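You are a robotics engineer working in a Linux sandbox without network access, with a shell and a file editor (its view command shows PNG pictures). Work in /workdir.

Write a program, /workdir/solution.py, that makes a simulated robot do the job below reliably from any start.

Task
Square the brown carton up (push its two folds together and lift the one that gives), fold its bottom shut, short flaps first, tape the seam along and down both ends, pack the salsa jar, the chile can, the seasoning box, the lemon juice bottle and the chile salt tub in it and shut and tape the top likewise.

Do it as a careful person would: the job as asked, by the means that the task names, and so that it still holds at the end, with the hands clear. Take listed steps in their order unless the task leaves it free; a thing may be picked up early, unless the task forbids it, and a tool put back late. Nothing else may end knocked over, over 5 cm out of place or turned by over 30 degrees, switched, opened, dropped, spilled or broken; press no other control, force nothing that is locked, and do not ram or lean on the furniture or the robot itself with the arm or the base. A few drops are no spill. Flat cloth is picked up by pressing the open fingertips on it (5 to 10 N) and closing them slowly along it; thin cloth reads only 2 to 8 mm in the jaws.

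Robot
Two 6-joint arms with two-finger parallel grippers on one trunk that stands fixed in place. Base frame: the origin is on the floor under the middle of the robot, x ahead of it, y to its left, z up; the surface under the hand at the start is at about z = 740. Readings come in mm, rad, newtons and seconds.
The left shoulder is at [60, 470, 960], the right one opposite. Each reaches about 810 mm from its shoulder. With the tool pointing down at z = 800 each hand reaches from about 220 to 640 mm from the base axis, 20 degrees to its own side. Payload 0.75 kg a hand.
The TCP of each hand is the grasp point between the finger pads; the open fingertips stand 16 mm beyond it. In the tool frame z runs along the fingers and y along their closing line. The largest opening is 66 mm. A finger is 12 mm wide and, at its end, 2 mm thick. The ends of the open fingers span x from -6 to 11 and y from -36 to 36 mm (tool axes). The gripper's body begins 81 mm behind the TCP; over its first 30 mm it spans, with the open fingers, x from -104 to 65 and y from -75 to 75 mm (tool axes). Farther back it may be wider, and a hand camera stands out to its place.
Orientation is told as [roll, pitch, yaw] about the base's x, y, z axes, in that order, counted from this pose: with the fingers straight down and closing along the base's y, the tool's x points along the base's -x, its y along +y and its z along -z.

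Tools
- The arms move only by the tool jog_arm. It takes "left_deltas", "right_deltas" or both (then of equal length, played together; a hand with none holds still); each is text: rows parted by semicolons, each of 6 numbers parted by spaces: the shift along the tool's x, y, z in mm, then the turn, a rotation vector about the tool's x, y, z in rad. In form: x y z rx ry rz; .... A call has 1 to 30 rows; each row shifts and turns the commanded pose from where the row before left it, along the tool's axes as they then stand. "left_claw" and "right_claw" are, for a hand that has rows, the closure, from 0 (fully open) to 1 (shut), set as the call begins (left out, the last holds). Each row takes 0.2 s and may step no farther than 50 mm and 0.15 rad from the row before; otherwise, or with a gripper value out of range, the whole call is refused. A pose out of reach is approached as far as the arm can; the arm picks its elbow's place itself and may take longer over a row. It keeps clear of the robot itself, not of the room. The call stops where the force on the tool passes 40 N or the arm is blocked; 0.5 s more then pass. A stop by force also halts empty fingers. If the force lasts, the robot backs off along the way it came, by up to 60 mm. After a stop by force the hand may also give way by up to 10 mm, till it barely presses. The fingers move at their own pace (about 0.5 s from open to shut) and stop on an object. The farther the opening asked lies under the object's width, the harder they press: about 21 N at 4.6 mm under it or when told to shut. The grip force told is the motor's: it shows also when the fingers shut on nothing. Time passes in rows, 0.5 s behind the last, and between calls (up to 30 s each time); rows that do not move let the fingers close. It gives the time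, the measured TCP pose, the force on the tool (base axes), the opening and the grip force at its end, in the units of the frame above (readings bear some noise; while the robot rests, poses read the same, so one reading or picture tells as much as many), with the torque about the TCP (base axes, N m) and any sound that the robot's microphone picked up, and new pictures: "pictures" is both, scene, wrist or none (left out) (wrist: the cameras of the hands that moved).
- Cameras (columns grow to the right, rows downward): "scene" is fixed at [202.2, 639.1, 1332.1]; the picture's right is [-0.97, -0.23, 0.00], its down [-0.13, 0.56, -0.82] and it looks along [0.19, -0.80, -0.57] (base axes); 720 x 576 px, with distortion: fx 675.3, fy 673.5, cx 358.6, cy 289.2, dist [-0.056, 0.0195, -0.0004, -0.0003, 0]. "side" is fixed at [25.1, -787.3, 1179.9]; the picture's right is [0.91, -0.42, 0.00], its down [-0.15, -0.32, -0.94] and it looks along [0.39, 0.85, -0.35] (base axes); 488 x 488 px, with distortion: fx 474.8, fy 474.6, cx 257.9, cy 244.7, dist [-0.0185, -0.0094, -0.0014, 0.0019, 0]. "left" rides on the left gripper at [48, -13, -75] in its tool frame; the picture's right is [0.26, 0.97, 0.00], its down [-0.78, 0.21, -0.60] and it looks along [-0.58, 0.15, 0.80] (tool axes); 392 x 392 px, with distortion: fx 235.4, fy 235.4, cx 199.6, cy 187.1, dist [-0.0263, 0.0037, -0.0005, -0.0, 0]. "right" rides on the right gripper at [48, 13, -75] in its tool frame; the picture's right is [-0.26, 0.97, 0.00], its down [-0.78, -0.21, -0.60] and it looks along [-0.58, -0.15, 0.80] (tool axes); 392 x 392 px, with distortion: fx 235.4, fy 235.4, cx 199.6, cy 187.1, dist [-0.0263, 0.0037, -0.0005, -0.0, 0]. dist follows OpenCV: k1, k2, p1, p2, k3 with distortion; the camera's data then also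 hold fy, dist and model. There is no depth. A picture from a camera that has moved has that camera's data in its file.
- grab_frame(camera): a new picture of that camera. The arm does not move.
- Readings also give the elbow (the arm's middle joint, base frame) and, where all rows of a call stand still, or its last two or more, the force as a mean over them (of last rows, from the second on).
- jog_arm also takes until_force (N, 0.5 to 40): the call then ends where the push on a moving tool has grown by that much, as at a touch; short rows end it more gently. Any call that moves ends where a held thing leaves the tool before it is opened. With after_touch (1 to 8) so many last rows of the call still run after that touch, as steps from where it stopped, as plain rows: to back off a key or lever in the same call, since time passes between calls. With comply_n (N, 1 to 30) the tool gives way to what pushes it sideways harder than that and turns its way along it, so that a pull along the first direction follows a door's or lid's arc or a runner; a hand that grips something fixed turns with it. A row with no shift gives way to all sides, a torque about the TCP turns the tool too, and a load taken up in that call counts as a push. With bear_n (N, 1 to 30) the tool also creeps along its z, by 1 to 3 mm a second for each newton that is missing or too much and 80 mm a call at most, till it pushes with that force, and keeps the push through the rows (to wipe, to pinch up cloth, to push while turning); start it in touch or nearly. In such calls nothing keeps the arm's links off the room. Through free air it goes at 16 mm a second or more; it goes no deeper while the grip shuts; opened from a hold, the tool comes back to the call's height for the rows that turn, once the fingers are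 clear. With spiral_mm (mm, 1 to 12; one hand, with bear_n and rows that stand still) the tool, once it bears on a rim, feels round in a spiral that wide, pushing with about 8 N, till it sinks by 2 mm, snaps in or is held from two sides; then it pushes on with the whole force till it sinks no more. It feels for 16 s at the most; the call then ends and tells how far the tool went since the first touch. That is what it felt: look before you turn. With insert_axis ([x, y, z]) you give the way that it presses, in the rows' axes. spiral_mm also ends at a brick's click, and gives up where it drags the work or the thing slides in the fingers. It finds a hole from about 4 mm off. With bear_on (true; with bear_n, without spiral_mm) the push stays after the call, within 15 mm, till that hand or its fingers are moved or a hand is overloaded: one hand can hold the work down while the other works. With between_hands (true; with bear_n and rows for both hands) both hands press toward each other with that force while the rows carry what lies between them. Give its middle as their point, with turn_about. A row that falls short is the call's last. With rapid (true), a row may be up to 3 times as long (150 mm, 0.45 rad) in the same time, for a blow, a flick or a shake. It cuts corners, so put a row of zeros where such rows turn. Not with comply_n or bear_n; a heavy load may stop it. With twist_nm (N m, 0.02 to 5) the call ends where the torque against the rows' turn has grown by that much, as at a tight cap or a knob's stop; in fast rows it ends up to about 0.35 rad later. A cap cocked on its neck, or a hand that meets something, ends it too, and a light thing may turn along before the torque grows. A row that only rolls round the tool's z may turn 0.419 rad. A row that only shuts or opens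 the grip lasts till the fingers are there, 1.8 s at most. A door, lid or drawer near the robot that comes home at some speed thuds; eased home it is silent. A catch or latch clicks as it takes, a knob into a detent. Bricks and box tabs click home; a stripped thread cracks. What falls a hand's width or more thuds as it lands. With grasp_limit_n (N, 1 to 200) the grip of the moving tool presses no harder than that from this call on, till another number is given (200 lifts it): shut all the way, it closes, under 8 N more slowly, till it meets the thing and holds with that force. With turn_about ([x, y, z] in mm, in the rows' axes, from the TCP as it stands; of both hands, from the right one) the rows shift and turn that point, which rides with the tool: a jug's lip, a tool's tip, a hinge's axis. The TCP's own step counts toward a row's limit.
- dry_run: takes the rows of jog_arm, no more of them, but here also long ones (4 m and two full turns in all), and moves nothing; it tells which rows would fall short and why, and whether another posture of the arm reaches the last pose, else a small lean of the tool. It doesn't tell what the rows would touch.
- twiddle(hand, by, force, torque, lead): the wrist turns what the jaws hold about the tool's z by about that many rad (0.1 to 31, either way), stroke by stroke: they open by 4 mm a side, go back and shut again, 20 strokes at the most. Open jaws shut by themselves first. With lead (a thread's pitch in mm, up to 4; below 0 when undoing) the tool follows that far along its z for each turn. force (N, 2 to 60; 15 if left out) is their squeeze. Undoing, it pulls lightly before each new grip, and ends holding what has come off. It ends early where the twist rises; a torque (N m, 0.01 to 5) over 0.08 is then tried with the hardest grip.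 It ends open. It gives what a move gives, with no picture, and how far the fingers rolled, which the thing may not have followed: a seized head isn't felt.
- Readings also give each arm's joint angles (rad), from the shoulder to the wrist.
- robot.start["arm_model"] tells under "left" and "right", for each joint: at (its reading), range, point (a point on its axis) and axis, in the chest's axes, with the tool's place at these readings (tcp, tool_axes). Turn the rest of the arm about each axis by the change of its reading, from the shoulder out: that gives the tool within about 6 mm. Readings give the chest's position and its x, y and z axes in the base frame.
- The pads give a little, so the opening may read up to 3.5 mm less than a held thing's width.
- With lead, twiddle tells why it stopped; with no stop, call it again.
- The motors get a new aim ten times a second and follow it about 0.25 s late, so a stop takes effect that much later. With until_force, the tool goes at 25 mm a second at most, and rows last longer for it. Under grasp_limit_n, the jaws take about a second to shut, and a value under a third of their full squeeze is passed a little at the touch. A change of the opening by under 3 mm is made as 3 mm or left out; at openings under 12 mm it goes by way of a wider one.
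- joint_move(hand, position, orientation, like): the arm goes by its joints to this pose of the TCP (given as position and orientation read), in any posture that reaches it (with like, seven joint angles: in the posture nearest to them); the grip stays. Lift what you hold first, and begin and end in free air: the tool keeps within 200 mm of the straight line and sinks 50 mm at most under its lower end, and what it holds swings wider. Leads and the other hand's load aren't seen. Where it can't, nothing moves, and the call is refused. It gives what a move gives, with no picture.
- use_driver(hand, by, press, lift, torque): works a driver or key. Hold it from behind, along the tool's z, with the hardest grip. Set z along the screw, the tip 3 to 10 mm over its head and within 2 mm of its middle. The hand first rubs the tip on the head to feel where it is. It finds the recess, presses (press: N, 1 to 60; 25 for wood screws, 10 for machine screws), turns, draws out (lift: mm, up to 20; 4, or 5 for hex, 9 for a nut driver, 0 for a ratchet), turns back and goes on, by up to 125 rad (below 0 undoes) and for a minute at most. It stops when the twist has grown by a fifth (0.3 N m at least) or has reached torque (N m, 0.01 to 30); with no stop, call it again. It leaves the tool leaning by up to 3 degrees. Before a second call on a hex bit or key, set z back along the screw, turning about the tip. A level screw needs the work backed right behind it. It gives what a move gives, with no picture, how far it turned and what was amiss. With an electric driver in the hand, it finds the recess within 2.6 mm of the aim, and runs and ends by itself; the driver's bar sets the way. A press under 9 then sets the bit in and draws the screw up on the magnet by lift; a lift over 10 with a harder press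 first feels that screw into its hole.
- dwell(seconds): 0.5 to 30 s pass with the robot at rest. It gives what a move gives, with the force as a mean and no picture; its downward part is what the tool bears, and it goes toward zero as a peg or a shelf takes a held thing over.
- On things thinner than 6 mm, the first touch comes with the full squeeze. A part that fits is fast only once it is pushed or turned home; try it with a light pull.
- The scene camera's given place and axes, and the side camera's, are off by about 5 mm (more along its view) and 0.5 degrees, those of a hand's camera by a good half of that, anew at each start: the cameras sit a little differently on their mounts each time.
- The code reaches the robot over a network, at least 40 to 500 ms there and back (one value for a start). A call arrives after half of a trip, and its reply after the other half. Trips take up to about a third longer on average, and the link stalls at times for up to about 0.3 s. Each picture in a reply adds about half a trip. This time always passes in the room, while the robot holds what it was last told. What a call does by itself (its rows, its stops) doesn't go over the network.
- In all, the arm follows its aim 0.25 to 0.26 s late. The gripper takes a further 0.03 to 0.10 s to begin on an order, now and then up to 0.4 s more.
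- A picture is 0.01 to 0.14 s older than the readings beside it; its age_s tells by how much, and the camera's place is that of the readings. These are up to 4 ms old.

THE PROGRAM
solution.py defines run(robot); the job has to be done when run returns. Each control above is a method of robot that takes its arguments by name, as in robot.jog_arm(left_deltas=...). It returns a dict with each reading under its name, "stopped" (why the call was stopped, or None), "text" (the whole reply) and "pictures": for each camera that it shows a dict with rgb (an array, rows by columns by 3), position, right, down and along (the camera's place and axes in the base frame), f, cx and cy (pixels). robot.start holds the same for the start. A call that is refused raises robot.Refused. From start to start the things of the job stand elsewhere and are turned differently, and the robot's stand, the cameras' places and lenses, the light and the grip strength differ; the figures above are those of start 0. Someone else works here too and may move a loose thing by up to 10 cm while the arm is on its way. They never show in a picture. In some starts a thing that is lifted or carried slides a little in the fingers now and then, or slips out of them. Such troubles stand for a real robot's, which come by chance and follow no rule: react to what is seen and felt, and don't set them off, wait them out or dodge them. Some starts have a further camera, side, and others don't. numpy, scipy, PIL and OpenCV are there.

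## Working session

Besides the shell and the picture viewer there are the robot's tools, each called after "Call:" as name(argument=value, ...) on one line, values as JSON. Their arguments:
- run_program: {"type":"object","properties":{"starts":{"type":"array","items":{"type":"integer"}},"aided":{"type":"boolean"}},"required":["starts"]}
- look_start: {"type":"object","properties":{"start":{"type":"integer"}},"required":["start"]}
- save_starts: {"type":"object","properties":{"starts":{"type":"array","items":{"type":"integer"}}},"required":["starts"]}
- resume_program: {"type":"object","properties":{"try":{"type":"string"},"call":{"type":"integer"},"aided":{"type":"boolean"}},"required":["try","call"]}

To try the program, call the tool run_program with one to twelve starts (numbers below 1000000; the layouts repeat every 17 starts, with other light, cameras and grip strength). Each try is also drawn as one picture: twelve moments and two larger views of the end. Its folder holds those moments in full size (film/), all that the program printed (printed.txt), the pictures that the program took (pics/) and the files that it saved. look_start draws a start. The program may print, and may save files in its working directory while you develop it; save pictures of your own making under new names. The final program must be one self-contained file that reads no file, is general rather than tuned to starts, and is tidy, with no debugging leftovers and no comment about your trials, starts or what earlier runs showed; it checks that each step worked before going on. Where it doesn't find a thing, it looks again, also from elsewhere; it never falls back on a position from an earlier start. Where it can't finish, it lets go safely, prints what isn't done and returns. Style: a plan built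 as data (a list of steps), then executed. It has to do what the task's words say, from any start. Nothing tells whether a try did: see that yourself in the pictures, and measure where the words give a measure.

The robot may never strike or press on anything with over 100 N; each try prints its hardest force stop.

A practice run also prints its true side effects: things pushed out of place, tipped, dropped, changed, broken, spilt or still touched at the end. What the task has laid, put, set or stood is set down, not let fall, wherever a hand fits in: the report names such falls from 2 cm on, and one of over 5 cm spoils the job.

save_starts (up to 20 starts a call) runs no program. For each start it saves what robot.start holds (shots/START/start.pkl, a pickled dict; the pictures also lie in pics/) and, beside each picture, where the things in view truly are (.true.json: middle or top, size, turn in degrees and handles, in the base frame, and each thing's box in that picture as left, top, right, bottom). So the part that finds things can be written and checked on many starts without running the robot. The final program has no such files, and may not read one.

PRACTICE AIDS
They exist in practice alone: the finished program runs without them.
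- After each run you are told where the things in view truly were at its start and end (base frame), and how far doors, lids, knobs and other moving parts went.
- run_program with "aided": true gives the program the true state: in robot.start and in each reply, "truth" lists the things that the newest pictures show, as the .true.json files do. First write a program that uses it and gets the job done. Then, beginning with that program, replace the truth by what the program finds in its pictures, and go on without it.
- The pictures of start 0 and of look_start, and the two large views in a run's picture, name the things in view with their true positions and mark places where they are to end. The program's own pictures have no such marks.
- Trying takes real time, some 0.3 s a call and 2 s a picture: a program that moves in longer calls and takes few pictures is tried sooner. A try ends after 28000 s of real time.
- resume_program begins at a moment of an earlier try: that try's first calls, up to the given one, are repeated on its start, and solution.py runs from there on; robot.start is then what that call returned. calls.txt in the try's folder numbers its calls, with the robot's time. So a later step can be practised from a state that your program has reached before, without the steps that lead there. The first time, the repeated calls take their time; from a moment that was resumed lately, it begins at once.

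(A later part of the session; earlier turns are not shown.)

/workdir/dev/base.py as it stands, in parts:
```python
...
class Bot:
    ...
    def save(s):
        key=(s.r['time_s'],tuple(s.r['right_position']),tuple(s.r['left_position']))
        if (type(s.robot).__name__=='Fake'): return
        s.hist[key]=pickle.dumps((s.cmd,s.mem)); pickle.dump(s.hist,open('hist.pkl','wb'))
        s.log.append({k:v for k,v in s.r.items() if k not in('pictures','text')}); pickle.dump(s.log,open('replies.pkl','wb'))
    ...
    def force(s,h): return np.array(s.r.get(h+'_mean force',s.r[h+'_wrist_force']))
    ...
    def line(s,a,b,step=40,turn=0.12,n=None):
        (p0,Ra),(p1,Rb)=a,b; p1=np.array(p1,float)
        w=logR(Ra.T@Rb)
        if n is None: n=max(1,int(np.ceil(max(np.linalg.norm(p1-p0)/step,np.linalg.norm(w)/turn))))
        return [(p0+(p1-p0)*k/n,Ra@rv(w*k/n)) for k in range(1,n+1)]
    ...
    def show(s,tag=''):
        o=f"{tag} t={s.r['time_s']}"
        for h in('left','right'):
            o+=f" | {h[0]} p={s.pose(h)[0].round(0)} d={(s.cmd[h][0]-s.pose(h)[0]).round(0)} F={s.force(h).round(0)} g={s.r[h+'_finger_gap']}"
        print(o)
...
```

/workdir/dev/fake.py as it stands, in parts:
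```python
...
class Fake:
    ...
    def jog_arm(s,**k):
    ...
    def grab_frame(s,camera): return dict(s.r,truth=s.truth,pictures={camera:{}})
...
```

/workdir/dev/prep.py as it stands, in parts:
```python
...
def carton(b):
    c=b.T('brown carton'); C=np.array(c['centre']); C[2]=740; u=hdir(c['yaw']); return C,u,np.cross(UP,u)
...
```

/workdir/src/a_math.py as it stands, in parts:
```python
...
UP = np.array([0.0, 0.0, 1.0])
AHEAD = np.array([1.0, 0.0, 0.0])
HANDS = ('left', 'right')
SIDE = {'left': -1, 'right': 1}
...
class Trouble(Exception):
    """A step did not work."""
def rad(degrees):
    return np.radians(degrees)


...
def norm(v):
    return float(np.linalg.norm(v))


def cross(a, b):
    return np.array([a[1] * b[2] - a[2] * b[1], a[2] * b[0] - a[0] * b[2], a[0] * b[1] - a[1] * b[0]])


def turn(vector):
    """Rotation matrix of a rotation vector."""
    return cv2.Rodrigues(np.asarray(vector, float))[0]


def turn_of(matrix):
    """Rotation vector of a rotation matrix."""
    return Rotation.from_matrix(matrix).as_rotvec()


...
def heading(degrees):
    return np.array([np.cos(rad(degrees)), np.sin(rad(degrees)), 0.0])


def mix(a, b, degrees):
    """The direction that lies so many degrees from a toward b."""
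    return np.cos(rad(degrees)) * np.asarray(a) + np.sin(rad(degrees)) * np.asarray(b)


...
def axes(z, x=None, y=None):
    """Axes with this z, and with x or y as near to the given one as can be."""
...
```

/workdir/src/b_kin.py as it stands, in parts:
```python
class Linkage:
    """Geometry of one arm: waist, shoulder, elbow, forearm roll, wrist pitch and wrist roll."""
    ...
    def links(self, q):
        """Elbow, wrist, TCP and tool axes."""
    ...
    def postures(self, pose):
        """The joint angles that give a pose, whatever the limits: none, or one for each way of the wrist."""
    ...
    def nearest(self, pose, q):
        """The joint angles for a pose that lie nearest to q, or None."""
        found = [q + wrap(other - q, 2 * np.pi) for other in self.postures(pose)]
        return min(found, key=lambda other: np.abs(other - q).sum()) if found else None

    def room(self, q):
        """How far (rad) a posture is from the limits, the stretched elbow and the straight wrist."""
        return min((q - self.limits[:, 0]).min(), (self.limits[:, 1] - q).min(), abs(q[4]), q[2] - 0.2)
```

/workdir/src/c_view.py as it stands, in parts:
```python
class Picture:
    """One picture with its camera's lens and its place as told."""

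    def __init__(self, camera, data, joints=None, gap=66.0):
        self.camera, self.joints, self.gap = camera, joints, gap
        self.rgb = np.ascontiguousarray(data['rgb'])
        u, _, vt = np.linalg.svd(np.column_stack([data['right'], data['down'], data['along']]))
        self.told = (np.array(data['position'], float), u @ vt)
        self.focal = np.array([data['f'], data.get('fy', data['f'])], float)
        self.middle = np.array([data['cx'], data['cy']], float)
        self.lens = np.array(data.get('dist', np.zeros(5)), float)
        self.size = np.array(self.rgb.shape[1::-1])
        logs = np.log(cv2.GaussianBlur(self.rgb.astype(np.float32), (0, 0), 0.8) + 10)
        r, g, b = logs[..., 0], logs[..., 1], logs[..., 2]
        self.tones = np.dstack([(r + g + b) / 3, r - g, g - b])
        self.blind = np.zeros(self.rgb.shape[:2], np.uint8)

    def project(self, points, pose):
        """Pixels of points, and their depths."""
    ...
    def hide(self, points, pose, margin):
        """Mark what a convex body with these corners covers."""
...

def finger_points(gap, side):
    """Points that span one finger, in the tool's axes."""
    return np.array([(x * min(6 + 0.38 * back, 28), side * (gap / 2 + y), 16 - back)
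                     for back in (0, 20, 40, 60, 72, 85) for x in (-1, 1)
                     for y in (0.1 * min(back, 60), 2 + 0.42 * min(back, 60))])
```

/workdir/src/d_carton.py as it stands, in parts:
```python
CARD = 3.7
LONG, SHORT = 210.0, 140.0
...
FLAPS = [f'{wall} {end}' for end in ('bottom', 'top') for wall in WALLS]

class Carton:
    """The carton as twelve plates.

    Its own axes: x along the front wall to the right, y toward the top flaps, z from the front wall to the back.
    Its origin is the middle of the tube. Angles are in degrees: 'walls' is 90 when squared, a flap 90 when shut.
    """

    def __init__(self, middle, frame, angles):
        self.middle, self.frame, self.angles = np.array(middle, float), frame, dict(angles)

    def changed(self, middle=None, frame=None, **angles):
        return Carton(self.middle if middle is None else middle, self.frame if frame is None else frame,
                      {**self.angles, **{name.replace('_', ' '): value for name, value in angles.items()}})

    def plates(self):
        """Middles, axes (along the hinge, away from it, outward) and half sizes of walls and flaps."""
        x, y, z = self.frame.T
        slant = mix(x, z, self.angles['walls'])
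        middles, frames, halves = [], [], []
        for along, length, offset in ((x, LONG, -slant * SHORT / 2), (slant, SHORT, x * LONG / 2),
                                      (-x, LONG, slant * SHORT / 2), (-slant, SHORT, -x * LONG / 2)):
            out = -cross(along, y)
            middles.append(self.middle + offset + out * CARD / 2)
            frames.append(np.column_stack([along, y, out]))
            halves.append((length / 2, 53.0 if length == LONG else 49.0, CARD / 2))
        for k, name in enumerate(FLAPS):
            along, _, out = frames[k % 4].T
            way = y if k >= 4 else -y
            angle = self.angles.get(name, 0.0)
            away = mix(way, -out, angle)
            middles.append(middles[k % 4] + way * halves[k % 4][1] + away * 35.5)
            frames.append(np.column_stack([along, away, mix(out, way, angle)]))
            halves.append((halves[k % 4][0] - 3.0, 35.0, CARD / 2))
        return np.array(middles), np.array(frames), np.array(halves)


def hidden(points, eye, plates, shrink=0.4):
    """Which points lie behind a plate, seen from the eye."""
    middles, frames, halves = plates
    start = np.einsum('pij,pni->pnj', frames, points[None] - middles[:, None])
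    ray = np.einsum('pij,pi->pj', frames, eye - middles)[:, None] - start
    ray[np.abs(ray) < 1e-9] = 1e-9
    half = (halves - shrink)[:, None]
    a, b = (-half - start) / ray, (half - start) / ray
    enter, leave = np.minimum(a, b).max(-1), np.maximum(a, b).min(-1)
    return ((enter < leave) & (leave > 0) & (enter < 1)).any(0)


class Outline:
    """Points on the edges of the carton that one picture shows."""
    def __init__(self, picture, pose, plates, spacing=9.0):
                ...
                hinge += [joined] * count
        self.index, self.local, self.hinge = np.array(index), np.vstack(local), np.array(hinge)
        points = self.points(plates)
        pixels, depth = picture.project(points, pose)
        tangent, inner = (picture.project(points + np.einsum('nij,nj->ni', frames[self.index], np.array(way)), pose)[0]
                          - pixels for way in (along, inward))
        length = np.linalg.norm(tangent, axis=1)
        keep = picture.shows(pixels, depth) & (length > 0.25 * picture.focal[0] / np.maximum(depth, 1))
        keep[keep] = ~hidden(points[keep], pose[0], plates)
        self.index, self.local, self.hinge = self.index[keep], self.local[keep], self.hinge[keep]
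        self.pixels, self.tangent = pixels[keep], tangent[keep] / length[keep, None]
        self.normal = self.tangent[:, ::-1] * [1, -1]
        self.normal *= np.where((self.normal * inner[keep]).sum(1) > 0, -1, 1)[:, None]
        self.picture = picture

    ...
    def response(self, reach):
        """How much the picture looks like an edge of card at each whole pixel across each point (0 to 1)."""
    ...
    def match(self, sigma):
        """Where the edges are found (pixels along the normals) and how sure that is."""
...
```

```bash
cd /workdir
cat >> src/a_math.py <<'EOF'


def shifted(pose, change):
    """A pose moved along and turned about its own axes."""
    return pose[0] + pose[1] @ change[:3], pose[1] @ turn(change[3:])


def raised(pose, by):
    return pose[0] + np.asarray(by) * (UP if np.isscalar(by) else 1), pose[1]


def backed(pose, by):
    """A tool's pose drawn back along its fingers."""
    return pose[0] - by * pose[1][:, 2], pose[1]


def tip_at(point, frame, side=0.0):
    """The tool's pose that brings the fingertips, or the tip that lies so far along the tool's y, to a point."""
    return point - frame @ [0.0, side, 16.0], frame


def level(v):
    return np.array([v[0], v[1], 0.0])


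def bearing(v):
    return float(np.degrees(np.arctan2(v[1], v[0])))


def require(condition, trouble):
    if not condition:
        raise Trouble(trouble)


class Block:
    """A box whose upright edges may be rounded, up to a cylinder."""

    def __init__(self, middle, half, frame=np.eye(3), rounding=0.0):
        self.middle, self.half = np.array(middle, float), np.array(half, float)
        self.frame, self.rounding = frame, rounding

    def distance(self, points):
        d = np.abs((points - self.middle) @ self.frame) - self.half
        x, y = d[..., 0] + self.rounding, d[..., 1] + self.rounding
        flat = np.hypot(np.maximum(x, 0), np.maximum(y, 0)) + np.minimum(np.maximum(x, y), 0) - self.rounding
        return np.hypot(np.maximum(flat, 0), np.maximum(d[..., 2], 0)) + np.minimum(np.maximum(flat, d[..., 2]), 0)

    def corners(self):
        return self.middle + (np.array(list(itertools.product((-1, 1), repeat=3))) * self.half) @ self.frame.T

    def skin(self, spacing):
        """Points all over the box's faces."""
        grid = np.array(list(itertools.product(*[np.linspace(-1, 1, int(2 * h / spacing) + 2) for h in self.half])))
        return self.middle + (grid[np.abs(grid).max(1) == 1] * self.half) @ self.frame.T


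TABLE_Z, LEDGE_Z = 740.0, 833.0
LEDGE = Block((-135, 0, 808), (300, 600, 25))
EOF
python3 - <<'EOF'
import re
p='/workdir/src/b_kin.py'; s=open(p).read()
s+='''
    def posture(self, pose):
        """The joint angles for a pose with the wrist bent the usual way, or None."""
        found = self.postures(pose)
        return found[0] if found else None

    def jacobian(self, q):
        """How the TCP moves with each joint (mm per rad)."""
        return np.array([self.pose(q + step)[0] - self.pose(q - step)[0] for step in np.eye(6) * 1e-4]).T / 2e-4


def finger_points(gap, side, backs=(0, 60, 85), across=(-1, 1)):
    """Points that span one finger, in the tool's axes."""
    return np.array([(x * min(6 + 0.38 * back, 28), side * (gap / 2 + y), 16 - back) for back in backs for x in across
                     for y in (0.1 * min(back, 60), 2 + 0.42 * min(back, 60))])


PALM = {hand: [Block((0, 0, -80.5), (22, 75, 11.5)), Block((54.5, 13 * SIDE[hand], -77.5), (10.5, 10, 11.5)),
               Block((-67, 0, -109), (45, 33, 20)), Block((0, 0, -161), (35, 32, 69))] for hand in HANDS}
PALM_POINTS = {hand: np.vstack([block.skin(16) for block in PALM[hand]]) for hand in HANDS}


def hand_points(hand, gap):
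    """Points all over a hand, in the tool's axes."""
    return np.vstack([finger_points(gap, side, range(0, 85, 7), (-1, 0, 1)) for side in (-1, 1)] + [PALM_POINTS[hand]])
'''
open(p,'w').write(s)
p='/workdir/src/c_view.py'; s=open(p).read()
s=s[:s.index('\n\ndef finger_points')]
s=s.replace("def __init__(self, camera, data, joints=None, gap=66.0):\n        self.camera, self.joints, self.gap = camera, joints, gap","def __init__(self, camera, data, joints=None):\n        self.camera, self.joints = camera, joints")
open(p,'w').write(s)
p='/workdir/src/d_carton.py'; s=open(p).read()
a=s.index('    def changed('); b=s.index('    def plates(')
s=s[:a]+'''    def changed(self, changes):
        """The carton with 'x', 'y', 'z', 'roll', 'pitch', 'yaw' (base axes) or its angles changed by so much."""
        angles = {name: angle + changes.get(name, 0.0) for name, angle in self.angles.items()}
        x, _, z = self.frame.T
        shear = (mix(x, z, angles['walls']) - mix(x, z, self.angles['walls'])) * SHORT / 2
        shift, swing = ([changes.get(name, 0.0) for name in names] for names in ('xyz', ('roll', 'pitch', 'yaw')))
        return Carton(self.middle + shift + shear, turn(rad(swing)) @ self.frame, angles)

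    def set(self, angles):
        return self.changed({name: angle - self.angles[name] for name, angle in angles.items()})

    def blocks(self):
        return [Block(middle, half, frame) for middle, frame, half in zip(*self.plates())]

'''+s[b:]
s=s.replace("np.array(middle, float), frame, dict(angles)","np.array(middle, float), frame, {**dict.fromkeys(FLAPS, 0.0), **angles}")
s=s.replace("angle = self.angles.get(name, 0.0)","angle = self.angles[name]")
s=s.replace("~hidden(points[keep], pose[0], plates)","~(hidden(points[keep], pose[0], plates) | hidden(points[keep], pose[0], LEDGE_PLATE, -4.0))")
s=s.replace("\n\nclass Carton:","LEDGE_PLATE = (LEDGE.middle[None], LEDGE.frame[None], LEDGE.half[None])\n\n\nclass Carton:",1)
s=s.replace("def hidden(points","""def flat_carton(middle, yaw):
    along = heading(yaw)
    height = TABLE_Z + CARD + SHORT / 2 * np.sin(rad(2.0))
    return Carton(level(middle) + height * UP, axes(UP, x=along), {'walls': 2.0})


def hidden(points""",1)
open(p,'w').write(s)
EOF
cat > src/e_fit.py <<'EOF'
class Calibration:
    """What the readings are off by: each joint's zero and each camera's seat."""
    SLOTS = {'left': slice(0, 12), 'right': slice(12, 24), 'scene': slice(24, 30), 'side': slice(30, 36)}
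    SPREAD = np.array(([0.04] * 6 + [3.0] * 3 + [0.006] * 3) * 2 + ([6.0] * 3 + [0.009] * 3) * 2)

    def __init__(self, linkages):
        self.linkages = linkages
        self.value, self.weight = np.zeros(36), np.diag(self.SPREAD ** -2)

    def zero(self, hand):
        return self.value[self.SLOTS[hand]][:6]

    def camera(self, picture, value=None):
        """Where a picture was truly taken from."""
        value = (self.value if value is None else value)[self.SLOTS[picture.camera]]
        place, frame = picture.told
        if picture.joints is not None:
            read, true = (self.linkages[picture.camera].pose(picture.joints + k * value[:6]) for k in (0, 1))
            swing = true[1] @ read[1].T
            place, frame = true[0] + swing @ (place - read[0]), swing @ frame
        return shifted((place, frame), value[-6:])

    def effect(self, picture):
        """How a camera moves, in its own axes, with each of the values."""
        pose, effect = self.camera(picture), np.zeros((6, 36))
        for k in range(36)[self.SLOTS[picture.camera]]:
            step = self.SPREAD[k] * 1e-3
            other = self.camera(picture, self.value + step * np.eye(36)[k])
            effect[:, k] = np.r_[(other[0] - pose[0]) @ pose[1], turn_of(pose[1].T @ other[1])] / step
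        return effect


class Fit:
    """The carton, and with it the calibration, fitted to the edges in some pictures.

    `spread` names what is free of the carton, with how far it may be off. Each picture has a small slip of its own.
    """
    SLIP = np.array([0.8] * 3 + [0.003] * 3)
    NUDGE = np.array([0.05] * 3 + [1e-4] * 3)

    def __init__(self, calibration, pictures, carton, spread):
        self.calibration, self.pictures, self.carton, self.spread = calibration, pictures, carton, spread
        self.moved, self.value = np.zeros(len(spread)), calibration.value.copy()
        self.slips = np.zeros((len(pictures), 6))
        self.effects = [calibration.effect(picture) for picture in pictures]
        self.scores, self.counts, self.weight = np.zeros(len(pictures)), np.zeros(len(pictures)), None

    def pose(self, k):
        return shifted(self.calibration.camera(self.pictures[k], self.value), self.slips[k])

    def across(self, outline, points, pose):
        """How far points lie from an outline's own, in pixels along its normals."""
        return ((outline.picture.project(points, pose)[0] - outline.pixels) * outline.normal).sum(1)

    def camera_slopes(self, outline, plates, pose):
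        points = outline.points(plates)
        return np.column_stack([self.across(outline, points, shifted(pose, step))
                                for step in np.diag(self.NUDGE)]) / self.NUDGE

    def swivel(self, k, limit):
        """Turn one camera by up to so much (rad), to where the most edges fit."""
        plates, pose = self.carton.plates(), self.pose(k)
        outline = Outline(self.pictures[k], pose, plates)
        if len(outline.pixels) < 20:
            return
        reach = int(limit * self.pictures[k].focal[0] * 1.5) + 2
        score = cv2.GaussianBlur(outline.response(reach)[0], (5, 1), 1.2)
        steps = np.linspace(-limit, limit, 29)
        turns = np.array(list(itertools.product(steps, steps, steps[::2])))
        shifts = np.rint(turns @ self.camera_slopes(outline, plates, pose)[:, 3:].T).astype(int)
        fits = score[np.arange(len(score)), np.clip(shifts + reach, 0, 2 * reach)].mean(1)
        self.slips[k, 3:] += turns[fits.argmax()]

    def step(self, sigma, looseness=1.0):
        """One round: find the edges within about sigma pixels and move everything toward them."""
        free, views = len(self.spread), len(self.pictures)
        size = free + 36 + 6 * views
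        slack = np.outer(np.broadcast_to(looseness, views), self.SLIP).ravel()
        weight = np.diag(np.r_[np.array(list(self.spread.values()), float) ** -2, np.zeros(36), slack ** -2])
        weight[free:free + 36, free:free + 36] = self.calibration.weight
        pull = -weight @ np.r_[self.moved, self.value - self.calibration.value, self.slips.ravel()]
        plates = self.carton.plates()
        others = [self.carton.changed({name: 0.1}).plates() for name in self.spread]
        for k, picture in enumerate(self.pictures):
            pose = self.pose(k)
            outline = Outline(picture, pose, plates)
            self.counts[k] = len(outline.pixels)
            if self.counts[k] < 8:
                continue
            found, sure = outline.match(sigma)
            sure = sure / (1 + (found / sigma) ** 2)
            slopes, camera = np.zeros((len(found), size)), self.camera_slopes(outline, plates, pose)
            for i, other in enumerate(others):
                slopes[:, i] = self.across(outline, outline.points(other), pose) / 0.1
            slopes[:, free:free + 36] = camera @ self.effects[k]
            slopes[:, free + 36 + 6 * k:free + 42 + 6 * k] = camera
            weight += slopes.T @ (slopes * sure[:, None]) / 4
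            pull += slopes.T @ (sure * found) / 4
            self.scores[k] = sure.mean()
        change = np.linalg.solve(weight, pull)
        self.carton = self.carton.changed(dict(zip(self.spread, change)))
        self.moved += change[:free]
        self.value += change[free:free + 36]
        self.slips += change[free + 36:].reshape(views, 6)
        self.weight = weight

    def refine(self, sigmas=(3, 2, 1.5, 1.2, 1.2)):
        for sigma in sigmas:
            self.step(sigma)
        return self

    def score(self):
        return float(self.scores @ self.counts / max(self.counts.sum(), 1))

    def doubt(self):
        return dict(zip(self.spread, np.sqrt(np.diag(np.linalg.inv(self.weight)))))

    def keep(self):
        """Let the calibration keep what these pictures show."""
        free = len(self.spread)
        self.calibration.value = self.value.copy()
        self.calibration.weight = np.linalg.inv(np.linalg.inv(self.weight)[free:free + 36, free:free + 36])

    def from_afar(self):
        """Fit with cameras that may be some degrees off; those that fit a wrong edge count less and less."""
        hands = np.array([picture.joints is not None for picture in self.pictures])
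        for k in range(len(hands)):
            self.swivel(k, 0.11 if hands[k] else 0.035)
        for sigma in (4, 3, 2, 2, 1.5):
            self.step(sigma, 20.0)
        for floor in (10, 6, 4, 2, 2, 1):
            self.step(1.5, np.hypot(floor, np.linalg.norm(self.slips / self.SLIP, axis=1) / 1.5))
        self.slips[np.linalg.norm(self.slips / self.SLIP, axis=1) > 4] = 0
        return self.refine((4, 3, 2, 1.5, 1.2, 1.2))
EOF
cat > dev/lab.py <<'EOF'
"""loads src/*.py into one namespace, with a CPU watchdog"""
import resource,glob,pickle,sys,os,time,json
resource.setrlimit(resource.RLIMIT_CPU,(1500,1500))
for _f in sorted(glob.glob('/workdir/src/*.py')): exec(compile(open(_f).read(),_f,'exec'))
from PIL import Image
np.set_printoptions(precision=1,suppress=True,linewidth=200)
def draw(pic,pose,carton,z=2,col=(0,255,255),im=None):
    if im is None:
        im=pic.rgb.copy(); im[pic.blind>0]//=2; im=cv2.resize(im,None,fx=z,fy=z,interpolation=cv2.INTER_CUBIC)
    if carton is not None:
      for p in Outline(pic,pose,carton.plates()).pixels: cv2.circle(im,tuple(((p+.5)*z-.5).round().astype(int)),1,col,-1)
    return im
def sheet(ims,cols,f='/tmp/m.png',w=None):
    if w: ims=[cv2.resize(i,(w,int(i.shape[0]*w/i.shape[1])),interpolation=cv2.INTER_AREA) for i in ims]
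    H=max(i.shape[0] for i in ims); W=max(i.shape[1] for i in ims); M=np.zeros((H*-(-len(ims)//cols),W*cols,3),np.uint8)
    for k,i in enumerate(ims): M[k//cols*H:k//cols*H+i.shape[0],k%cols*W:k%cols*W+i.shape[1]]=i
    Image.fromarray(M).save(f)
def start_truth(s):
    T={}
    for f in glob.glob(f'/workdir/shots/{s%17}/pics/*.true.json'): T.update({t['name']:t for t in json.load(open(f))['things']})
    return T
EOF
cat > /tmp/c3.py <<'EOF'
exec(open('/workdir/dev/lab.py').read())
for s in(7,3):
    X=pickle.load(open(f'/workdir/runs/068_start{s}/D.pkl','rb')); t=X['truth']['brown carton']
    b=np.array(X['truth']['brown carton back wall']['centre'])-t['centre']; yaw=bearing(b); M=np.array(t['centre'])+70*heading(yaw)
    L={h:Linkage(h,X['start']) for h in HANDS}; P=[]
    for x in X['D']:
        h=x['h']; tool=L[h].pose(x['read']); pic=Picture(h,x['pic'],x['read']); P.append(pic)
        for sd in(-1,1): pic.hide(tool[0]+finger_points(66,sd)@tool[1].T,pic.told,9)
    sc=Picture('scene',X['scene']); print(s,M,yaw); ref=None
    for sel in(P,P[0::3],P[1::3],P[2::3],P[0::6]):
        cal=Calibration(L); t0=time.process_time()
        f=Fit(cal,sel+[sc],flat_carton(M+[5,-6,0],yaw+1.5),dict(x=20,y=20,yaw=5)).from_afar(); f.keep()
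        tips=[]
        for h in HANDS:
            for p,z in(((300,-SIDE[h]*60,760),(0,SIDE[h]*.5,-1)),((300,-SIDE[h]*80,920),(0,SIDE[h]*1,-1)),((480,-SIDE[h]*150,800),(.2,0,-1))):
                q=L[h].posture((np.array(p,float),axes(z,x=-AHEAD))); tips.append(L[h].pose(q+cal.zero(h))[0]-p-(f.carton.middle-M)*[1,1,0])
        tips=np.array(tips)
        if ref is None: ref=tips; print(tips.ravel())
        print(len(sel),'%.1fs'%(time.process_time()-t0),f.carton.middle,'%.1f'%bearing(f.carton.frame[:,0]),'score %.2f min %.2f'%(f.score(),f.scores.min()),cal.zero('left')*1e3,cal.zero('right')*1e3,'tip err',np.linalg.norm(tips-ref,axis=1),'slip',np.linalg.norm(f.slips/f.SLIP,axis=1).max().round(1))
EOF
timeout 500 python3 /tmp/c3.py
```

```text
7 [315.   5. 742.] -90.0
[  6.1   1.6   2.9   6.8   0.6   5.8   2.4   3.1   0.3  -8.   -1.9  -5.3  -8.9   1.9  -4.8   1.3 -10.1  -3.1]
48 12.7s [306.9   1.3 746.1] -90.5 score 0.61 min 0.53 [-5.8 -2.5 -1.7 48.5 22.2  7.4] [  5.6   7.8  -4.5 -46.7  77.2  39.8] tip err [0. 0. 0. 0. 0. 0.] slip 1.2
16 4.4s [308.6   2.6 746.1] -90.1 score 0.60 min 0.28 [-9.7  0.5 -3.5 48.3 23.3 10.4] [  0.9  12.9 -11.8 -44.6  76.9  29.3] tip err [1.1 1.  1.3 1.6 1.8 2.2] slip 3.2
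16 4.2s [307.6   1.8 746.1] -90.3 score 0.62 min 0.57 [-7.7 -2.8 -1.4 48.6 22.4  7.2] [  6.2   7.   -5.3 -48.5  76.4  37.3] tip err [0.1 0.1 0.4 0.7 0.8 0.8] slip 1.0
16 4.1s [306.1   1.8 746.1] -90.5 score 0.62 min 0.51 [-4.9 -3.3  1.2 48.7 20.6  8.3] [  7.4  10.2  -6.1 -46.4  77.7  40.2] tip err [0.4 0.7 0.6 0.7 0.6 0.9] slip 1.0
8 2.4s [313.3   6.2 746.1] -89.5 score 0.59 min 0.35 [-21.4  -1.3   0.   48.1  21.4   8.5] [ -6.4  20.2 -21.8 -43.5  73.7  11.1] tip err [1.2 1.5 3.1 4.1 4.4 6.6] slip 2.1
3 [405. -15. 742.] -89.18154453831139
[ 3.  -0.3  3.3  3.  -1.6  6.2  0.1  5.5  1.3  1.6  1.3 -1.1  2.1  0.4 -2.1  1.6  6.4 -0.8]
48 12.0s [402.6 -13.1 746.1] -88.3 score 0.65 min 0.40 [-17.6  -4.   -2.9  36.6  36.8  19.4] [ 13.1   2.7   1.   -5.  -26.1 -31.5] tip err [0. 0. 0. 0. 0. 0.] slip 1.0
16 4.0s [402.8 -14.2 746.1] -88.5 score 0.65 min 0.40 [-17.    1.3  -9.   36.4  38.7  16.4] [ 12.2   2.    2.   -5.  -25.5 -29.4] tip err [1.  0.6 1.1 0.6 0.7 0.4] slip 1.0
16 4.1s [401.9 -14.  746.1] -88.4 score 0.63 min 0.42 [-15.5  -6.7  -0.5  36.3  35.5  21.6] [ 12.7   2.8   2.7  -4.2 -26.2 -31.3] tip err [0.9 0.9 0.8 0.7 0.9 0.7] slip 0.9
16 4.6s [402.6 -12.8 746.1] -88.3 score 0.63 min 0.40 [-18.   -5.6  -0.8  36.7  35.9  19.7] [ 13.3   0.9   2.5  -4.7 -27.1 -33. ] tip err [0.3 0.2 0.3 0.7 0.7 0.6] slip 0.8
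8 2.4s [403.2 -14.  746.1] -88.5 score 0.62 min 0.40 [-16.2   2.2 -10.   35.7  39.4  17.5] [ 11.    2.6   0.6  -3.9 -24.8 -31.2] tip err [1.5 1.  1.3 0.6 0.7 0.1] slip 0.8
```

```bash
cd /workdir; cat > src/f_rig.py <<'EOF'
class Arm:
    """One arm: where it truly is, and what it must be told to get somewhere in spite of sag and friction."""
    STIFFNESS = np.array([100.0, 240.0, 300.0, 100.0, 150.0, 40.0])

    def __init__(self, hand, linkage, calibration, start):
        self.hand, self.linkage, self.calibration = hand, linkage, calibration
        self.lag = np.array([[0, 2.3], [-15, 10], [-7, 8], [0, 4], [0, 4], [0, 3.5]]) / 1000
        self.doubt = np.tile(np.diag([6e-3, 2e-3]) ** 2, (6, 1, 1))
        self.way, self.push, self.load = np.zeros(6), np.zeros(3), []
        self.note(start)
        self.aim, self.told = self.read, self.read + self.lag[:, 0]

    def note(self, reply):
        self.read = np.array(reply[f'{self.hand}_joint angles'])[Linkage.JOINTS]
        self.gap, self.grip = reply[f'{self.hand}_finger_gap'], reply[f'{self.hand}_gripper_force']
        self.force = np.array(reply.get(f'{self.hand}_mean force', reply[f'{self.hand}_wrist_force']))

    @property
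    def joints(self):
        return self.read + self.calibration.zero(self.hand)

    @property
    def goal(self):
        """The true joint angles that the arm was last sent to."""
        return self.aim + self.calibration.zero(self.hand)

    @property
    def pose(self):
        return self.linkage.pose(self.joints)

    @property
    def target(self):
        return self.linkage.pose(self.goal)

    def tip(self, side=0.0):
        place, frame = self.pose
        return place + frame @ [0.0, side, 16.0]

    def row(self, q, push, limit):
        """The row that sends the arm to true joint angles, where it presses with a force."""
        aim = q - self.calibration.zero(self.hand)
        self.way = np.clip(self.way + (aim - self.aim) / 0.0015, -1, 1)
        told = aim + self.lag[:, 0] + self.lag[:, 1] * self.way
        if push.any():
            told = told + self.linkage.jacobian(q).T @ push / 1000 / self.STIFFNESS
        before = self.linkage.pose(self.told)
        for share in (1.0, 0.9, 0.8, 0.6, 0.4, 0.2):
            reached = self.told + share * (told - self.told)
            after = self.linkage.pose(reached)
            row = np.r_[(after[0] - before[0]) @ before[1], turn_of(before[1].T @ after[1])]
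            if norm(row[:3]) < 49.5 * limit and norm(row[3:]) < 0.149 * limit:
                break
        self.aim, self.told, self.push = aim, reached, push
        return ' '.join(f'{value:.5f}' for value in row)

    def learn(self):
        """Improve sag and friction from where the arm came to rest in free air."""
        for j in range(6):
            use = np.array([1.0, self.way[j]])
            self.doubt[j] += np.diag([3e-3, 2e-4]) ** 2
            gain = self.doubt[j] @ use / (use @ self.doubt[j] @ use + 1e-3 ** 2)
            self.lag[j] += gain * (self.told[j] - self.read[j] - use @ self.lag[j])
            self.doubt[j] -= np.outer(gain, use @ self.doubt[j])
        self.lag[:, 1] = np.clip(self.lag[:, 1], 0.001, 0.016)

    def halt(self):
        """After a stop the robot takes the arm's place for its aim."""
        self.aim, self.told, self.push = self.read, self.read, np.zeros(3)
        self.doubt[:, 0, 0] += 6e-3 ** 2

    def blocks(self, q=None):
        """The forearm and the hand as blocks."""
        elbow, wrist, place, frame = self.linkage.links(self.joints if q is None else q)
        parts = PALM[self.hand] + [Block((0, side * (self.gap / 2 + 12), -27), (18, 12, 43)) for side in (-1, 1)]
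        limbs = [Block((a + b) / 2, (38, 38, norm(b - a) / 2 + 20), axes(b - a, x=UP + 0.01 * AHEAD), 25)
                 for a, b in ((self.linkage.shoulder, elbow), (elbow, wrist))]
        return limbs + [Block(place + frame @ part.middle, part.half, frame) for part in parts]

    def points(self, q, gap):
        """Points all over the hand and on what it carries."""
        place, frame = self.linkage.pose(q)
        return place + np.vstack([hand_points(self.hand, gap)] + self.load) @ frame.T


class Rig:
    """Both arms and the cameras. Poses are true ones, in the base frame; a station maps hands to poses."""

    def __init__(self, robot):
        self.robot = robot
        linkages = {hand: Linkage(hand, robot.start) for hand in HANDS}
        self.calibration = Calibration(linkages)
        self.arms = {hand: Arm(hand, linkages[hand], self.calibration, robot.start) for hand in HANDS}
        self.fixed_cameras = [camera for camera in ('scene', 'side') if camera in robot.start['pictures']]
        self.things = {'ledge': [LEDGE], 'table': [Block((400, 0, TABLE_Z - 50), (900, 900, 50))]}
        self.heard = ''

    def note(self, reply):
        for arm in self.arms.values():
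            arm.note(reply)
        self.heard += ' '.join(text for text in reply['text'].split('\n') if 'heard' in text)
        return reply

    def picture(self, camera):
        """A new picture, with what the arms cover marked."""
        reply = self.robot.grab_frame(camera=camera)
        own = self.arms.get(camera)
        picture = Picture(camera, reply['pictures'][camera], own.read if own else None)
        pose = self.calibration.camera(picture)
        for arm in self.arms.values():
            if arm is own:
                place, frame = arm.pose
                for side in (-1, 1):
                    picture.hide(place + finger_points(arm.gap, side) @ frame.T, pose, 8)
            else:
                for block in arm.blocks():
                    picture.hide(block.corners(), pose, 4)
        return picture

    def play(self, paths, claw=None, push=None, **options):
        """Run the arms through lists of true joint angles. Tells why they were stopped, if they were."""
        count = max(len(path) for path in paths.values())
        before = {hand: self.arms[hand].push for hand in paths}
        for first in range(0, count, 30):
            call = dict(options)
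            for hand, path in paths.items():
                last = np.array((push or {}).get(hand, np.zeros(3)), float)
                call[f'{hand}_deltas'] = '; '.join(
                    self.arms[hand].row(path[min(k, len(path) - 1)], last + (before[hand] - last) * max(1 - (k + 1) / min(count, 4), 0),
                                        3 if options.get('rapid') else 1) for k in range(first, min(first + 30, count)))
                if hand in (claw or {}):
                    call[f'{hand}_claw'] = float(np.clip(1 - claw[hand] / 66, 0, 1))
            stopped = self.note(self.robot.jog_arm(**call))['stopped']
            if stopped:
                for hand in paths:
                    self.arms[hand].halt()
                require('until_force' in options, f'the arm was stopped: {stopped}')
                return stopped
        return None

    def joint_path(self, hand, poses, q=None):
        """The joint angles along poses, or None if the arm cannot follow them."""
        linkage, path = self.arms[hand].linkage, [self.arms[hand].goal if q is None else q]
        for pose in poses:
            q = linkage.nearest(pose, path[-1])
            if q is None or linkage.room(q - self.calibration.zero(hand)) < 0.02 or np.abs(q - path[-1]).max() > 0.6:
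                return None
            path.append(q)
        return path[1:]

    def go(self, *stations, step=30.0, swing=0.1, **options):
        """Move in straight lines through stations. `claw` maps hands to openings, `push` to forces."""
        poses = {hand: [self.arms[hand].target] for hand in stations[0]}
        for station in stations:
            count = max(len(line(poses[hand][-1], station[hand], step, swing)) for hand in poses)
            for hand, way in poses.items():
                way += line(way[-1], station[hand], count=count)
        paths = {hand: self.joint_path(hand, way[1:]) for hand, way in poses.items()}
        require(all(paths.values()), 'a pose is out of reach')
        return self.play(paths, **options)

    def shift(self, shifts, **options):
        return self.go({hand: raised(self.arms[hand].target, by) for hand, by in shifts.items()}, **options)

    def claw(self, openings, rows=1, **options):
        paths = {hand: [self.arms[hand].goal] * rows for hand in openings}
        return self.play(paths, claw=openings, push={hand: self.arms[hand].push for hand in openings}, **options)

    def settle(self, *hands, within=1.2, tries=3):
        """In free air, correct what sag and friction have left."""
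        for attempt in range(tries + 1):
            astray = []
            for hand in hands:
                arm = self.arms[hand]
                arm.learn()
                if norm(arm.pose[0] - arm.target[0]) > within and attempt < tries:
                    missing = arm.aim - arm.read
                    arm.way = np.where(np.abs(missing) > 0.0012, np.sign(missing), arm.way)
                    astray.append(hand)
            hands = astray
            if not hands:
                return
            self.play({hand: [self.arms[hand].goal] for hand in hands})

    def clearance(self, hand, path, gap, blocks):
        """The least distance between a hand and some blocks along a path."""
        points = np.vstack([self.arms[hand].points(q, gap) for q in path])
        low, high = points.min(0), points.max(0)
        least = 100.0
        for block in blocks:
            extent = np.abs(block.frame) @ block.half + least
            if (block.middle - extent < high).all() and (block.middle + extent > low).all():
                near = points[(np.abs(points - block.middle) < extent).all(1)]
                least = min(least, block.distance(near).min()) if len(near) else least
        return least

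    def obstacles(self, *but):
        return [block for name, blocks in self.things.items() if name not in but for block in blocks]

    def posture(self, hand, pose, room=0.08):
        """True joint angles for a pose with some room to the limits, or None."""
        linkage = self.arms[hand].linkage
        q = linkage.posture(pose)
        return q if q is not None and linkage.room(q - self.calibration.zero(hand)) > room else None

    def sweep(self, hand, postures, pace):
        """Joint angles that run evenly from posture to posture."""
        linkage, path = self.arms[hand].linkage, []
        for a, b in zip(postures, postures[1:]):
            poses = [linkage.pose(a + (b - a) * k / 6) for k in range(7)]
            need = max(max(norm(q[0] - p[0]) / 34, norm(turn_of(p[1].T @ q[1])) / 0.115) for p, q in zip(poses, poses[1:]))
            count = int(np.ceil(max(6 * need, np.abs(b - a).max() / 0.13, 0.1) / pace))
            path += [a + (b - a) * k / count for k in range(1, count + 1)]
        return path

    def route(self, hand, pose, gap, pace, blocks):
        """A free way to a pose: the direct one if that is clear, else one that first rises."""
        arm = self.arms[hand]
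        first, last = arm.goal, self.posture(hand, pose, 0.03)
        require(last is not None, 'a pose is out of reach')
        margin = min([20.0] + [0.7 * self.clearance(hand, [q], gap, blocks) - 1 for q in (first, last)])
        home = self.posture(hand, rest_pose(hand))
        ups = [[[]] + [[q] for q in (self.posture(hand, raised(end, by)) for by in (50, 110, 180)) if q is not None]
               for end in (arm.target, pose)]
        plans = [[first] + a + middle + b + [last] for a in ups[0] for b in ups[1] for middle in ([], [home])]
        for plan in sorted(plans, key=lambda qs: sum(np.abs((b - a) * [3, 3, 3, 1, 1, 1]).max() + 0.1 for a, b in zip(qs, qs[1:]))):
            if self.clearance(hand, self.sweep(hand, plan, 1.0), gap, blocks) >= margin:
                return self.sweep(hand, plan, pace)
        raise Trouble(f'no free way for the {hand} hand')

    def travel(self, station, claw=None, pace=1.9, within=None):
        """Move through free air to a station, round whatever is known to be in the way."""
        gaps = {hand: max(self.arms[hand].gap, (claw or {}).get(hand, 0)) for hand in station}
        others = {hand: [] if OTHER[hand] in station else self.arms[OTHER[hand]].blocks() for hand in station}
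        paths = {hand: self.route(hand, pose, gaps[hand], pace, self.obstacles() + others[hand]) for hand, pose in station.items()}
        if len(paths) == 2:
            pairs = [[paths[hand][min(k, len(paths[hand]) - 1)] for hand in HANDS] for k in range(max(map(len, paths.values())))]
            apart = [self.clearance('left', [a], gaps['left'], self.arms['right'].blocks(b)) for a, b in pairs]
            if min(apart) < min(30, apart[0] - 2, apart[-1] - 2):
                self.travel({'right': rest_pose('right')}, None, pace)
                for hand in HANDS:
                    self.travel({hand: station[hand]}, claw, pace, within)
                return
        rest = int(pace > 1)
        self.play({hand: path + path[-1:] * rest for hand, path in paths.items()}, claw, **({'rapid': True} if rest else {}))
        self.settle(*station, within=within or 0, tries=3 if within else 0)


def rest_pose(hand):
    """Where a hand waits, clear of the work."""
    return np.array([270.0, -SIDE[hand] * 330.0, 1060.0]), axes(-UP, x=-AHEAD)
EOF
timeout 100 python3 -c "
import pickle,numpy as np
for s in range(17):
    st=pickle.load(open(f'shots/{s}/start.pkl','rb'))
    print(s,np.round(st['pictures']['scene']['position']),np.round(st['pictures']['scene']['along'],2),round(st['pictures']['scene']['f']),np.round(st['pictures']['side']['position']),st['left_position'],st['right_position'],st['chest position'],np.round(st['arm_model']['left']['point'][1]))
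"
```

```text
0 [ 202.  639. 1332.] [ 0.19 -0.8  -0.57] 675 [  25. -787. 1180.] [329.8, 125.2, 1035.0] [359.1, -212.4, 997.9] [0.1, 0.0, 959.9] [ 60. 470.   0.]
1 [ 252. -977. 1704.] [ 0.12  0.74 -0.66] 726 [ 364. -894. 1111.] [336.7, 104.0, 976.1] [363.6, -203.7, 1027.9] [-0.1, 0.1, 960.0] [ 60. 470.   0.]
2 [ -96.  430. 1520.] [ 0.51 -0.42 -0.75] 686 [-234. -510. 1146.] [318.8, 269.9, 1096.0] [345.1, -66.4, 975.7] [0.1, 0.0, 959.9] [ 60. 470.   0.]
3 [  92.  925. 1673.] [ 0.25 -0.71 -0.66] 726 [ 201. -681. 1187.] [294.1, 197.5, 1099.1] [279.3, -70.7, 1054.1] [0.1, -0.1, 960.1] [ 60. 470.   0.]
4 [ 176. -719. 1372.] [ 0.29  0.71 -0.64] 711 [  88.  684. 1174.] [345.3, 68.4, 975.1] [377.8, -175.6, 1004.9] [0.1, 0.0, 960.0] [ 60. 470.   0.]
5 [ 127.  646. 1335.] [ 0.32 -0.71 -0.63] 726 [ 714.  944. 1394.] [330.2, 123.8, 1034.3] [377.8, -174.7, 976.5] [-0.0, -0.0, 960.0] [ 60. 470.   0.]
6 [ 543. -842. 1684.] [-0.2   0.71 -0.68] 726 [  29.  762. 1269.] [299.8, 188.2, 1101.4] [340.1, -92.1, 1021.9] [-0.1, -0.1, 960.1] [ 60. 470.   0.]
7 [ 688.  415. 1571.] [-0.41 -0.43 -0.8 ] 642 [  55.  800. 1240.] [338.0, 245.5, 1069.1] [342.9, -75.3, 975.2] [0.1, 0.1, 959.8] [ 60. 470.   0.]
8 [ 168. -747. 1440.] [ 0.27  0.67 -0.69] 706 [ 168.  692. 1095.] [284.3, 47.6, 1041.5] [303.6, -180.2, 1067.5] [-0.0, 0.0, 960.2] [ 60. 470.   0.]
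9 [  93.  695. 1307.] [ 0.37 -0.77 -0.52] 726 [ 174. -652. 1246.] [361.5, 271.6, 1009.2] [282.0, -59.2, 1067.3] [-0.0, 0.1, 959.9] [ 60. 470.   0.]
10 [-101. -457. 1510.] [ 0.42  0.54 -0.73] 575 [ 189.  834. 1139.] [351.9, 224.5, 1009.1] [332.9, -114.4, 996.6] [0.0, -0.1, 960.1] [ 60. 470.   0.]
11 [ 691. -495. 1510.] [-0.35  0.51 -0.78] 619 [ 154. -831. 1120.] [357.4, 215.5, 1018.4] [335.6, -105.6, 1029.2] [-0.1, 0.0, 960.0] [ 60. 470.   0.]
12 [-337.  538. 1805.] [ 0.5  -0.43 -0.76] 726 [ 640. -705. 1152.] [356.3, 217.7, 1007.2] [347.1, -63.1, 1031.5] [-0.1, -0.1, 960.0] [ 60. 470.   0.]
13 [-152. -849. 1920.] [ 0.37  0.57 -0.73] 726 [ 474. 1186. 1122.] [347.4, 396.6, 1040.0] [395.2, -609.0, 1043.4] [0.1, -0.0, 960.0] [ 60. 470.   0.]
14 [ 205. -600. 1544.] [ 0.18  0.65 -0.74] 606 [ 167.  845. 1186.] [353.0, 223.7, 1067.9] [341.4, -85.8, 1031.9] [0.0, 0.1, 960.0] [ 60. 470.   0.]
15 [  61.  915. 1573.] [ 0.24 -0.76 -0.6 ] 726 [   -3. -1051.  1248.] [302.1, 184.3, 1103.3] [352.6, -682.6, 1007.5] [-0.1, 0.1, 960.0] [ 60. 470.   0.]
16 [ 162. -577. 1557.] [ 0.21  0.59 -0.78] 633 [ 140.  804. 1075.] [322.4, 143.9, 1027.1] [266.1, -111.5, 1081.9] [0.2, -0.0, 960.2] [ 60. 470.   0.]
```

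```bash
cd /workdir; cat >> src/f_rig.py <<'EOF'


def view_pose(hand, place, at, side):
    """The tool's pose at a place whose camera, on the given side of the hand, sees a point clear of the fingers."""
    seat, sight = np.array([48.0, 13.0 * SIDE[hand], -75.0]), axes([-0.31, -0.08 * SIDE[hand], 0.95], x=AHEAD)
    place, frame = np.array(place, float), np.zeros((3, 3))
    for _ in range(3):
        frame = axes(at - place - frame @ seat, x=side) @ sight.T
    return place, frame
EOF
cat > /tmp/v1.py <<'EOF'
exec(open('/workdir/dev/lab.py').read())
st=pickle.load(open('shots/7/start.pkl','rb')); K=Linkage('left',st); rng=np.random.default_rng(0)
Ms=[np.array([x,y,746.]) for x,y in((330,-60),(290,20),(400,-120),(330,100),(320,180))]
def cam(q,z):
    p,R=K.pose(q+z[:6]); return shifted((p+R@[48,-13,-75],R),z[6:12])
def info(q,M):
    c0=cam(q,np.zeros(12)); J=[]
    for e in np.eye(15)*1e-4:
        c=cam(q,e); W=turn([0,0,-e[14]]); R=W@c[1]; p=W@(c[0]-M-[e[12],e[13],0]); w=turn_of(R@c0[1].T)
        J.append(np.r_[p-(c0[0]-M)-cross(w,c0[0]-M),w]/1e-4)
    d=norm(c0[0]-M)/300; J=np.array(J).T/np.r_[1.3,1.3,2.2*d,.008*d,.008*d,.005][:,None]; return J.T@J
C=[]
for x,y,z,a in itertools.product((-110,-40,30,100),(90,180,270),(900,990,1080),range(0,360,45)):
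    qs=[]
    for M in Ms:
        P=view_pose('left',[M[0]+x,M[1]+y,z],M,heading(a)); q=K.posture(P)
        pts=P[0]+hand_points('left',66)@P[1].T
        qs.append(q if q is not None and K.room(q)>.15 and pts[:,2].min()>868 and pts[:,0].max()<570 else None)
    if sum(q is None for q in qs)==0: C.append(((x,y,z,a),qs,[info(q,M) for q,M in zip(qs,Ms)]))
print(len(C))
W=[K.jacobian(K.posture((np.array(p,float),axes(z,x=x)))) for p,z,x in(((300,60,760),(0,-.5,-1),-AHEAD),((300,80,920),(0,-1,-1),-AHEAD),((480,150,800),(.2,0,-1),-AHEAD),((410,100,760),(-.5,-.3,-1),AHEAD),((300,-20,850),(0,-.3,-1),-AHEAD))]
W=np.vstack([np.c_[w,np.zeros((3,6)),-np.eye(3)[:,:2],np.zeros(3)] for w in W]); P0=np.diag(np.r_[[.04]*6,[3]*3,[.006]*3,5,5,.012]**-2)
def cost(s):
    e=np.mean([np.sqrt(np.trace(W@np.linalg.inv(P0+sum(C[i][2][m] for i in s))@W.T)/5) for m in range(len(Ms))])
    t=sum(max(norm(K.pose(C[a][1][0])[0]-K.pose(C[b][1][0])[0])/65,np.abs(C[a][1][0]-C[b][1][0]).max()/.22)*.2+1.2 for a,b in zip(s,s[1:]))
    return e+0.02*t,e,t
for n in(6,7):
  best=None
  for rep in range(3):
    s=list(rng.choice(len(C),n)); c=cost(s)
    for it in range(5000):
        s2=list(s); i,j=rng.integers(n,size=2)
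        if it%4: s2[i]=rng.integers(len(C))
        else: s2[i],s2[j]=s2[j],s2[i]
        c2=cost(s2)
        if c2[0]<c[0]: s,c=s2,c2
    if best is None or c[0]<best[0][0]: best=(c,s)
  print(n,best[0],[C[i][0] for i in best[1]])
  for i in best[1]: print(np.degrees(C[i][1][0]))
EOF
timeout 500 python3 /tmp/v1.py
```

```text
109
6 (np.float64(2.478693808205318), np.float64(2.2420020206526448), np.float64(11.83458937763366)) [(30, 90, 900, 225), (-110, 270, 990, 270), (30, 90, 900, 45), (30, 90, 900, 45), (-110, 90, 900, 0), (-110, 90, 900, 135)]
[41.6 31.4 86.4 50.3 57.8 57. ]
[ 39.6 -32.2 156.8  99.4  29.9  35.7]
[ 50.1  30.   80.   17.9  57.3 -96.1]
[ 50.1  30.   80.   17.9  57.3 -96.1]
[ 86.8  18.4 112.3 -68.6  46.5 -28.9]
[ 77.2  14.3 108.6 -29.8  35.8  50. ]
7 (np.float64(2.395927907898787), np.float64(2.1348537735821482), np.float64(13.053706715831943)) [(-110, 90, 900, 0), (30, 90, 900, 45), (30, 90, 900, 45), (-110, 270, 990, 270), (30, 90, 900, 225), (-110, 90, 900, 135), (-110, 90, 900, 135)]
[ 86.8  18.4 112.3 -68.6  46.5 -28.9]
[ 50.1  30.   80.   17.9  57.3 -96.1]
[ 50.1  30.   80.   17.9  57.3 -96.1]
[ 39.6 -32.2 156.8  99.4  29.9  35.7]
[41.6 31.4 86.4 50.3 57.8 57. ]
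[ 77.2  14.3 108.6 -29.8  35.8  50. ]
[ 77.2  14.3 108.6 -29.8  35.8  50. ]
```

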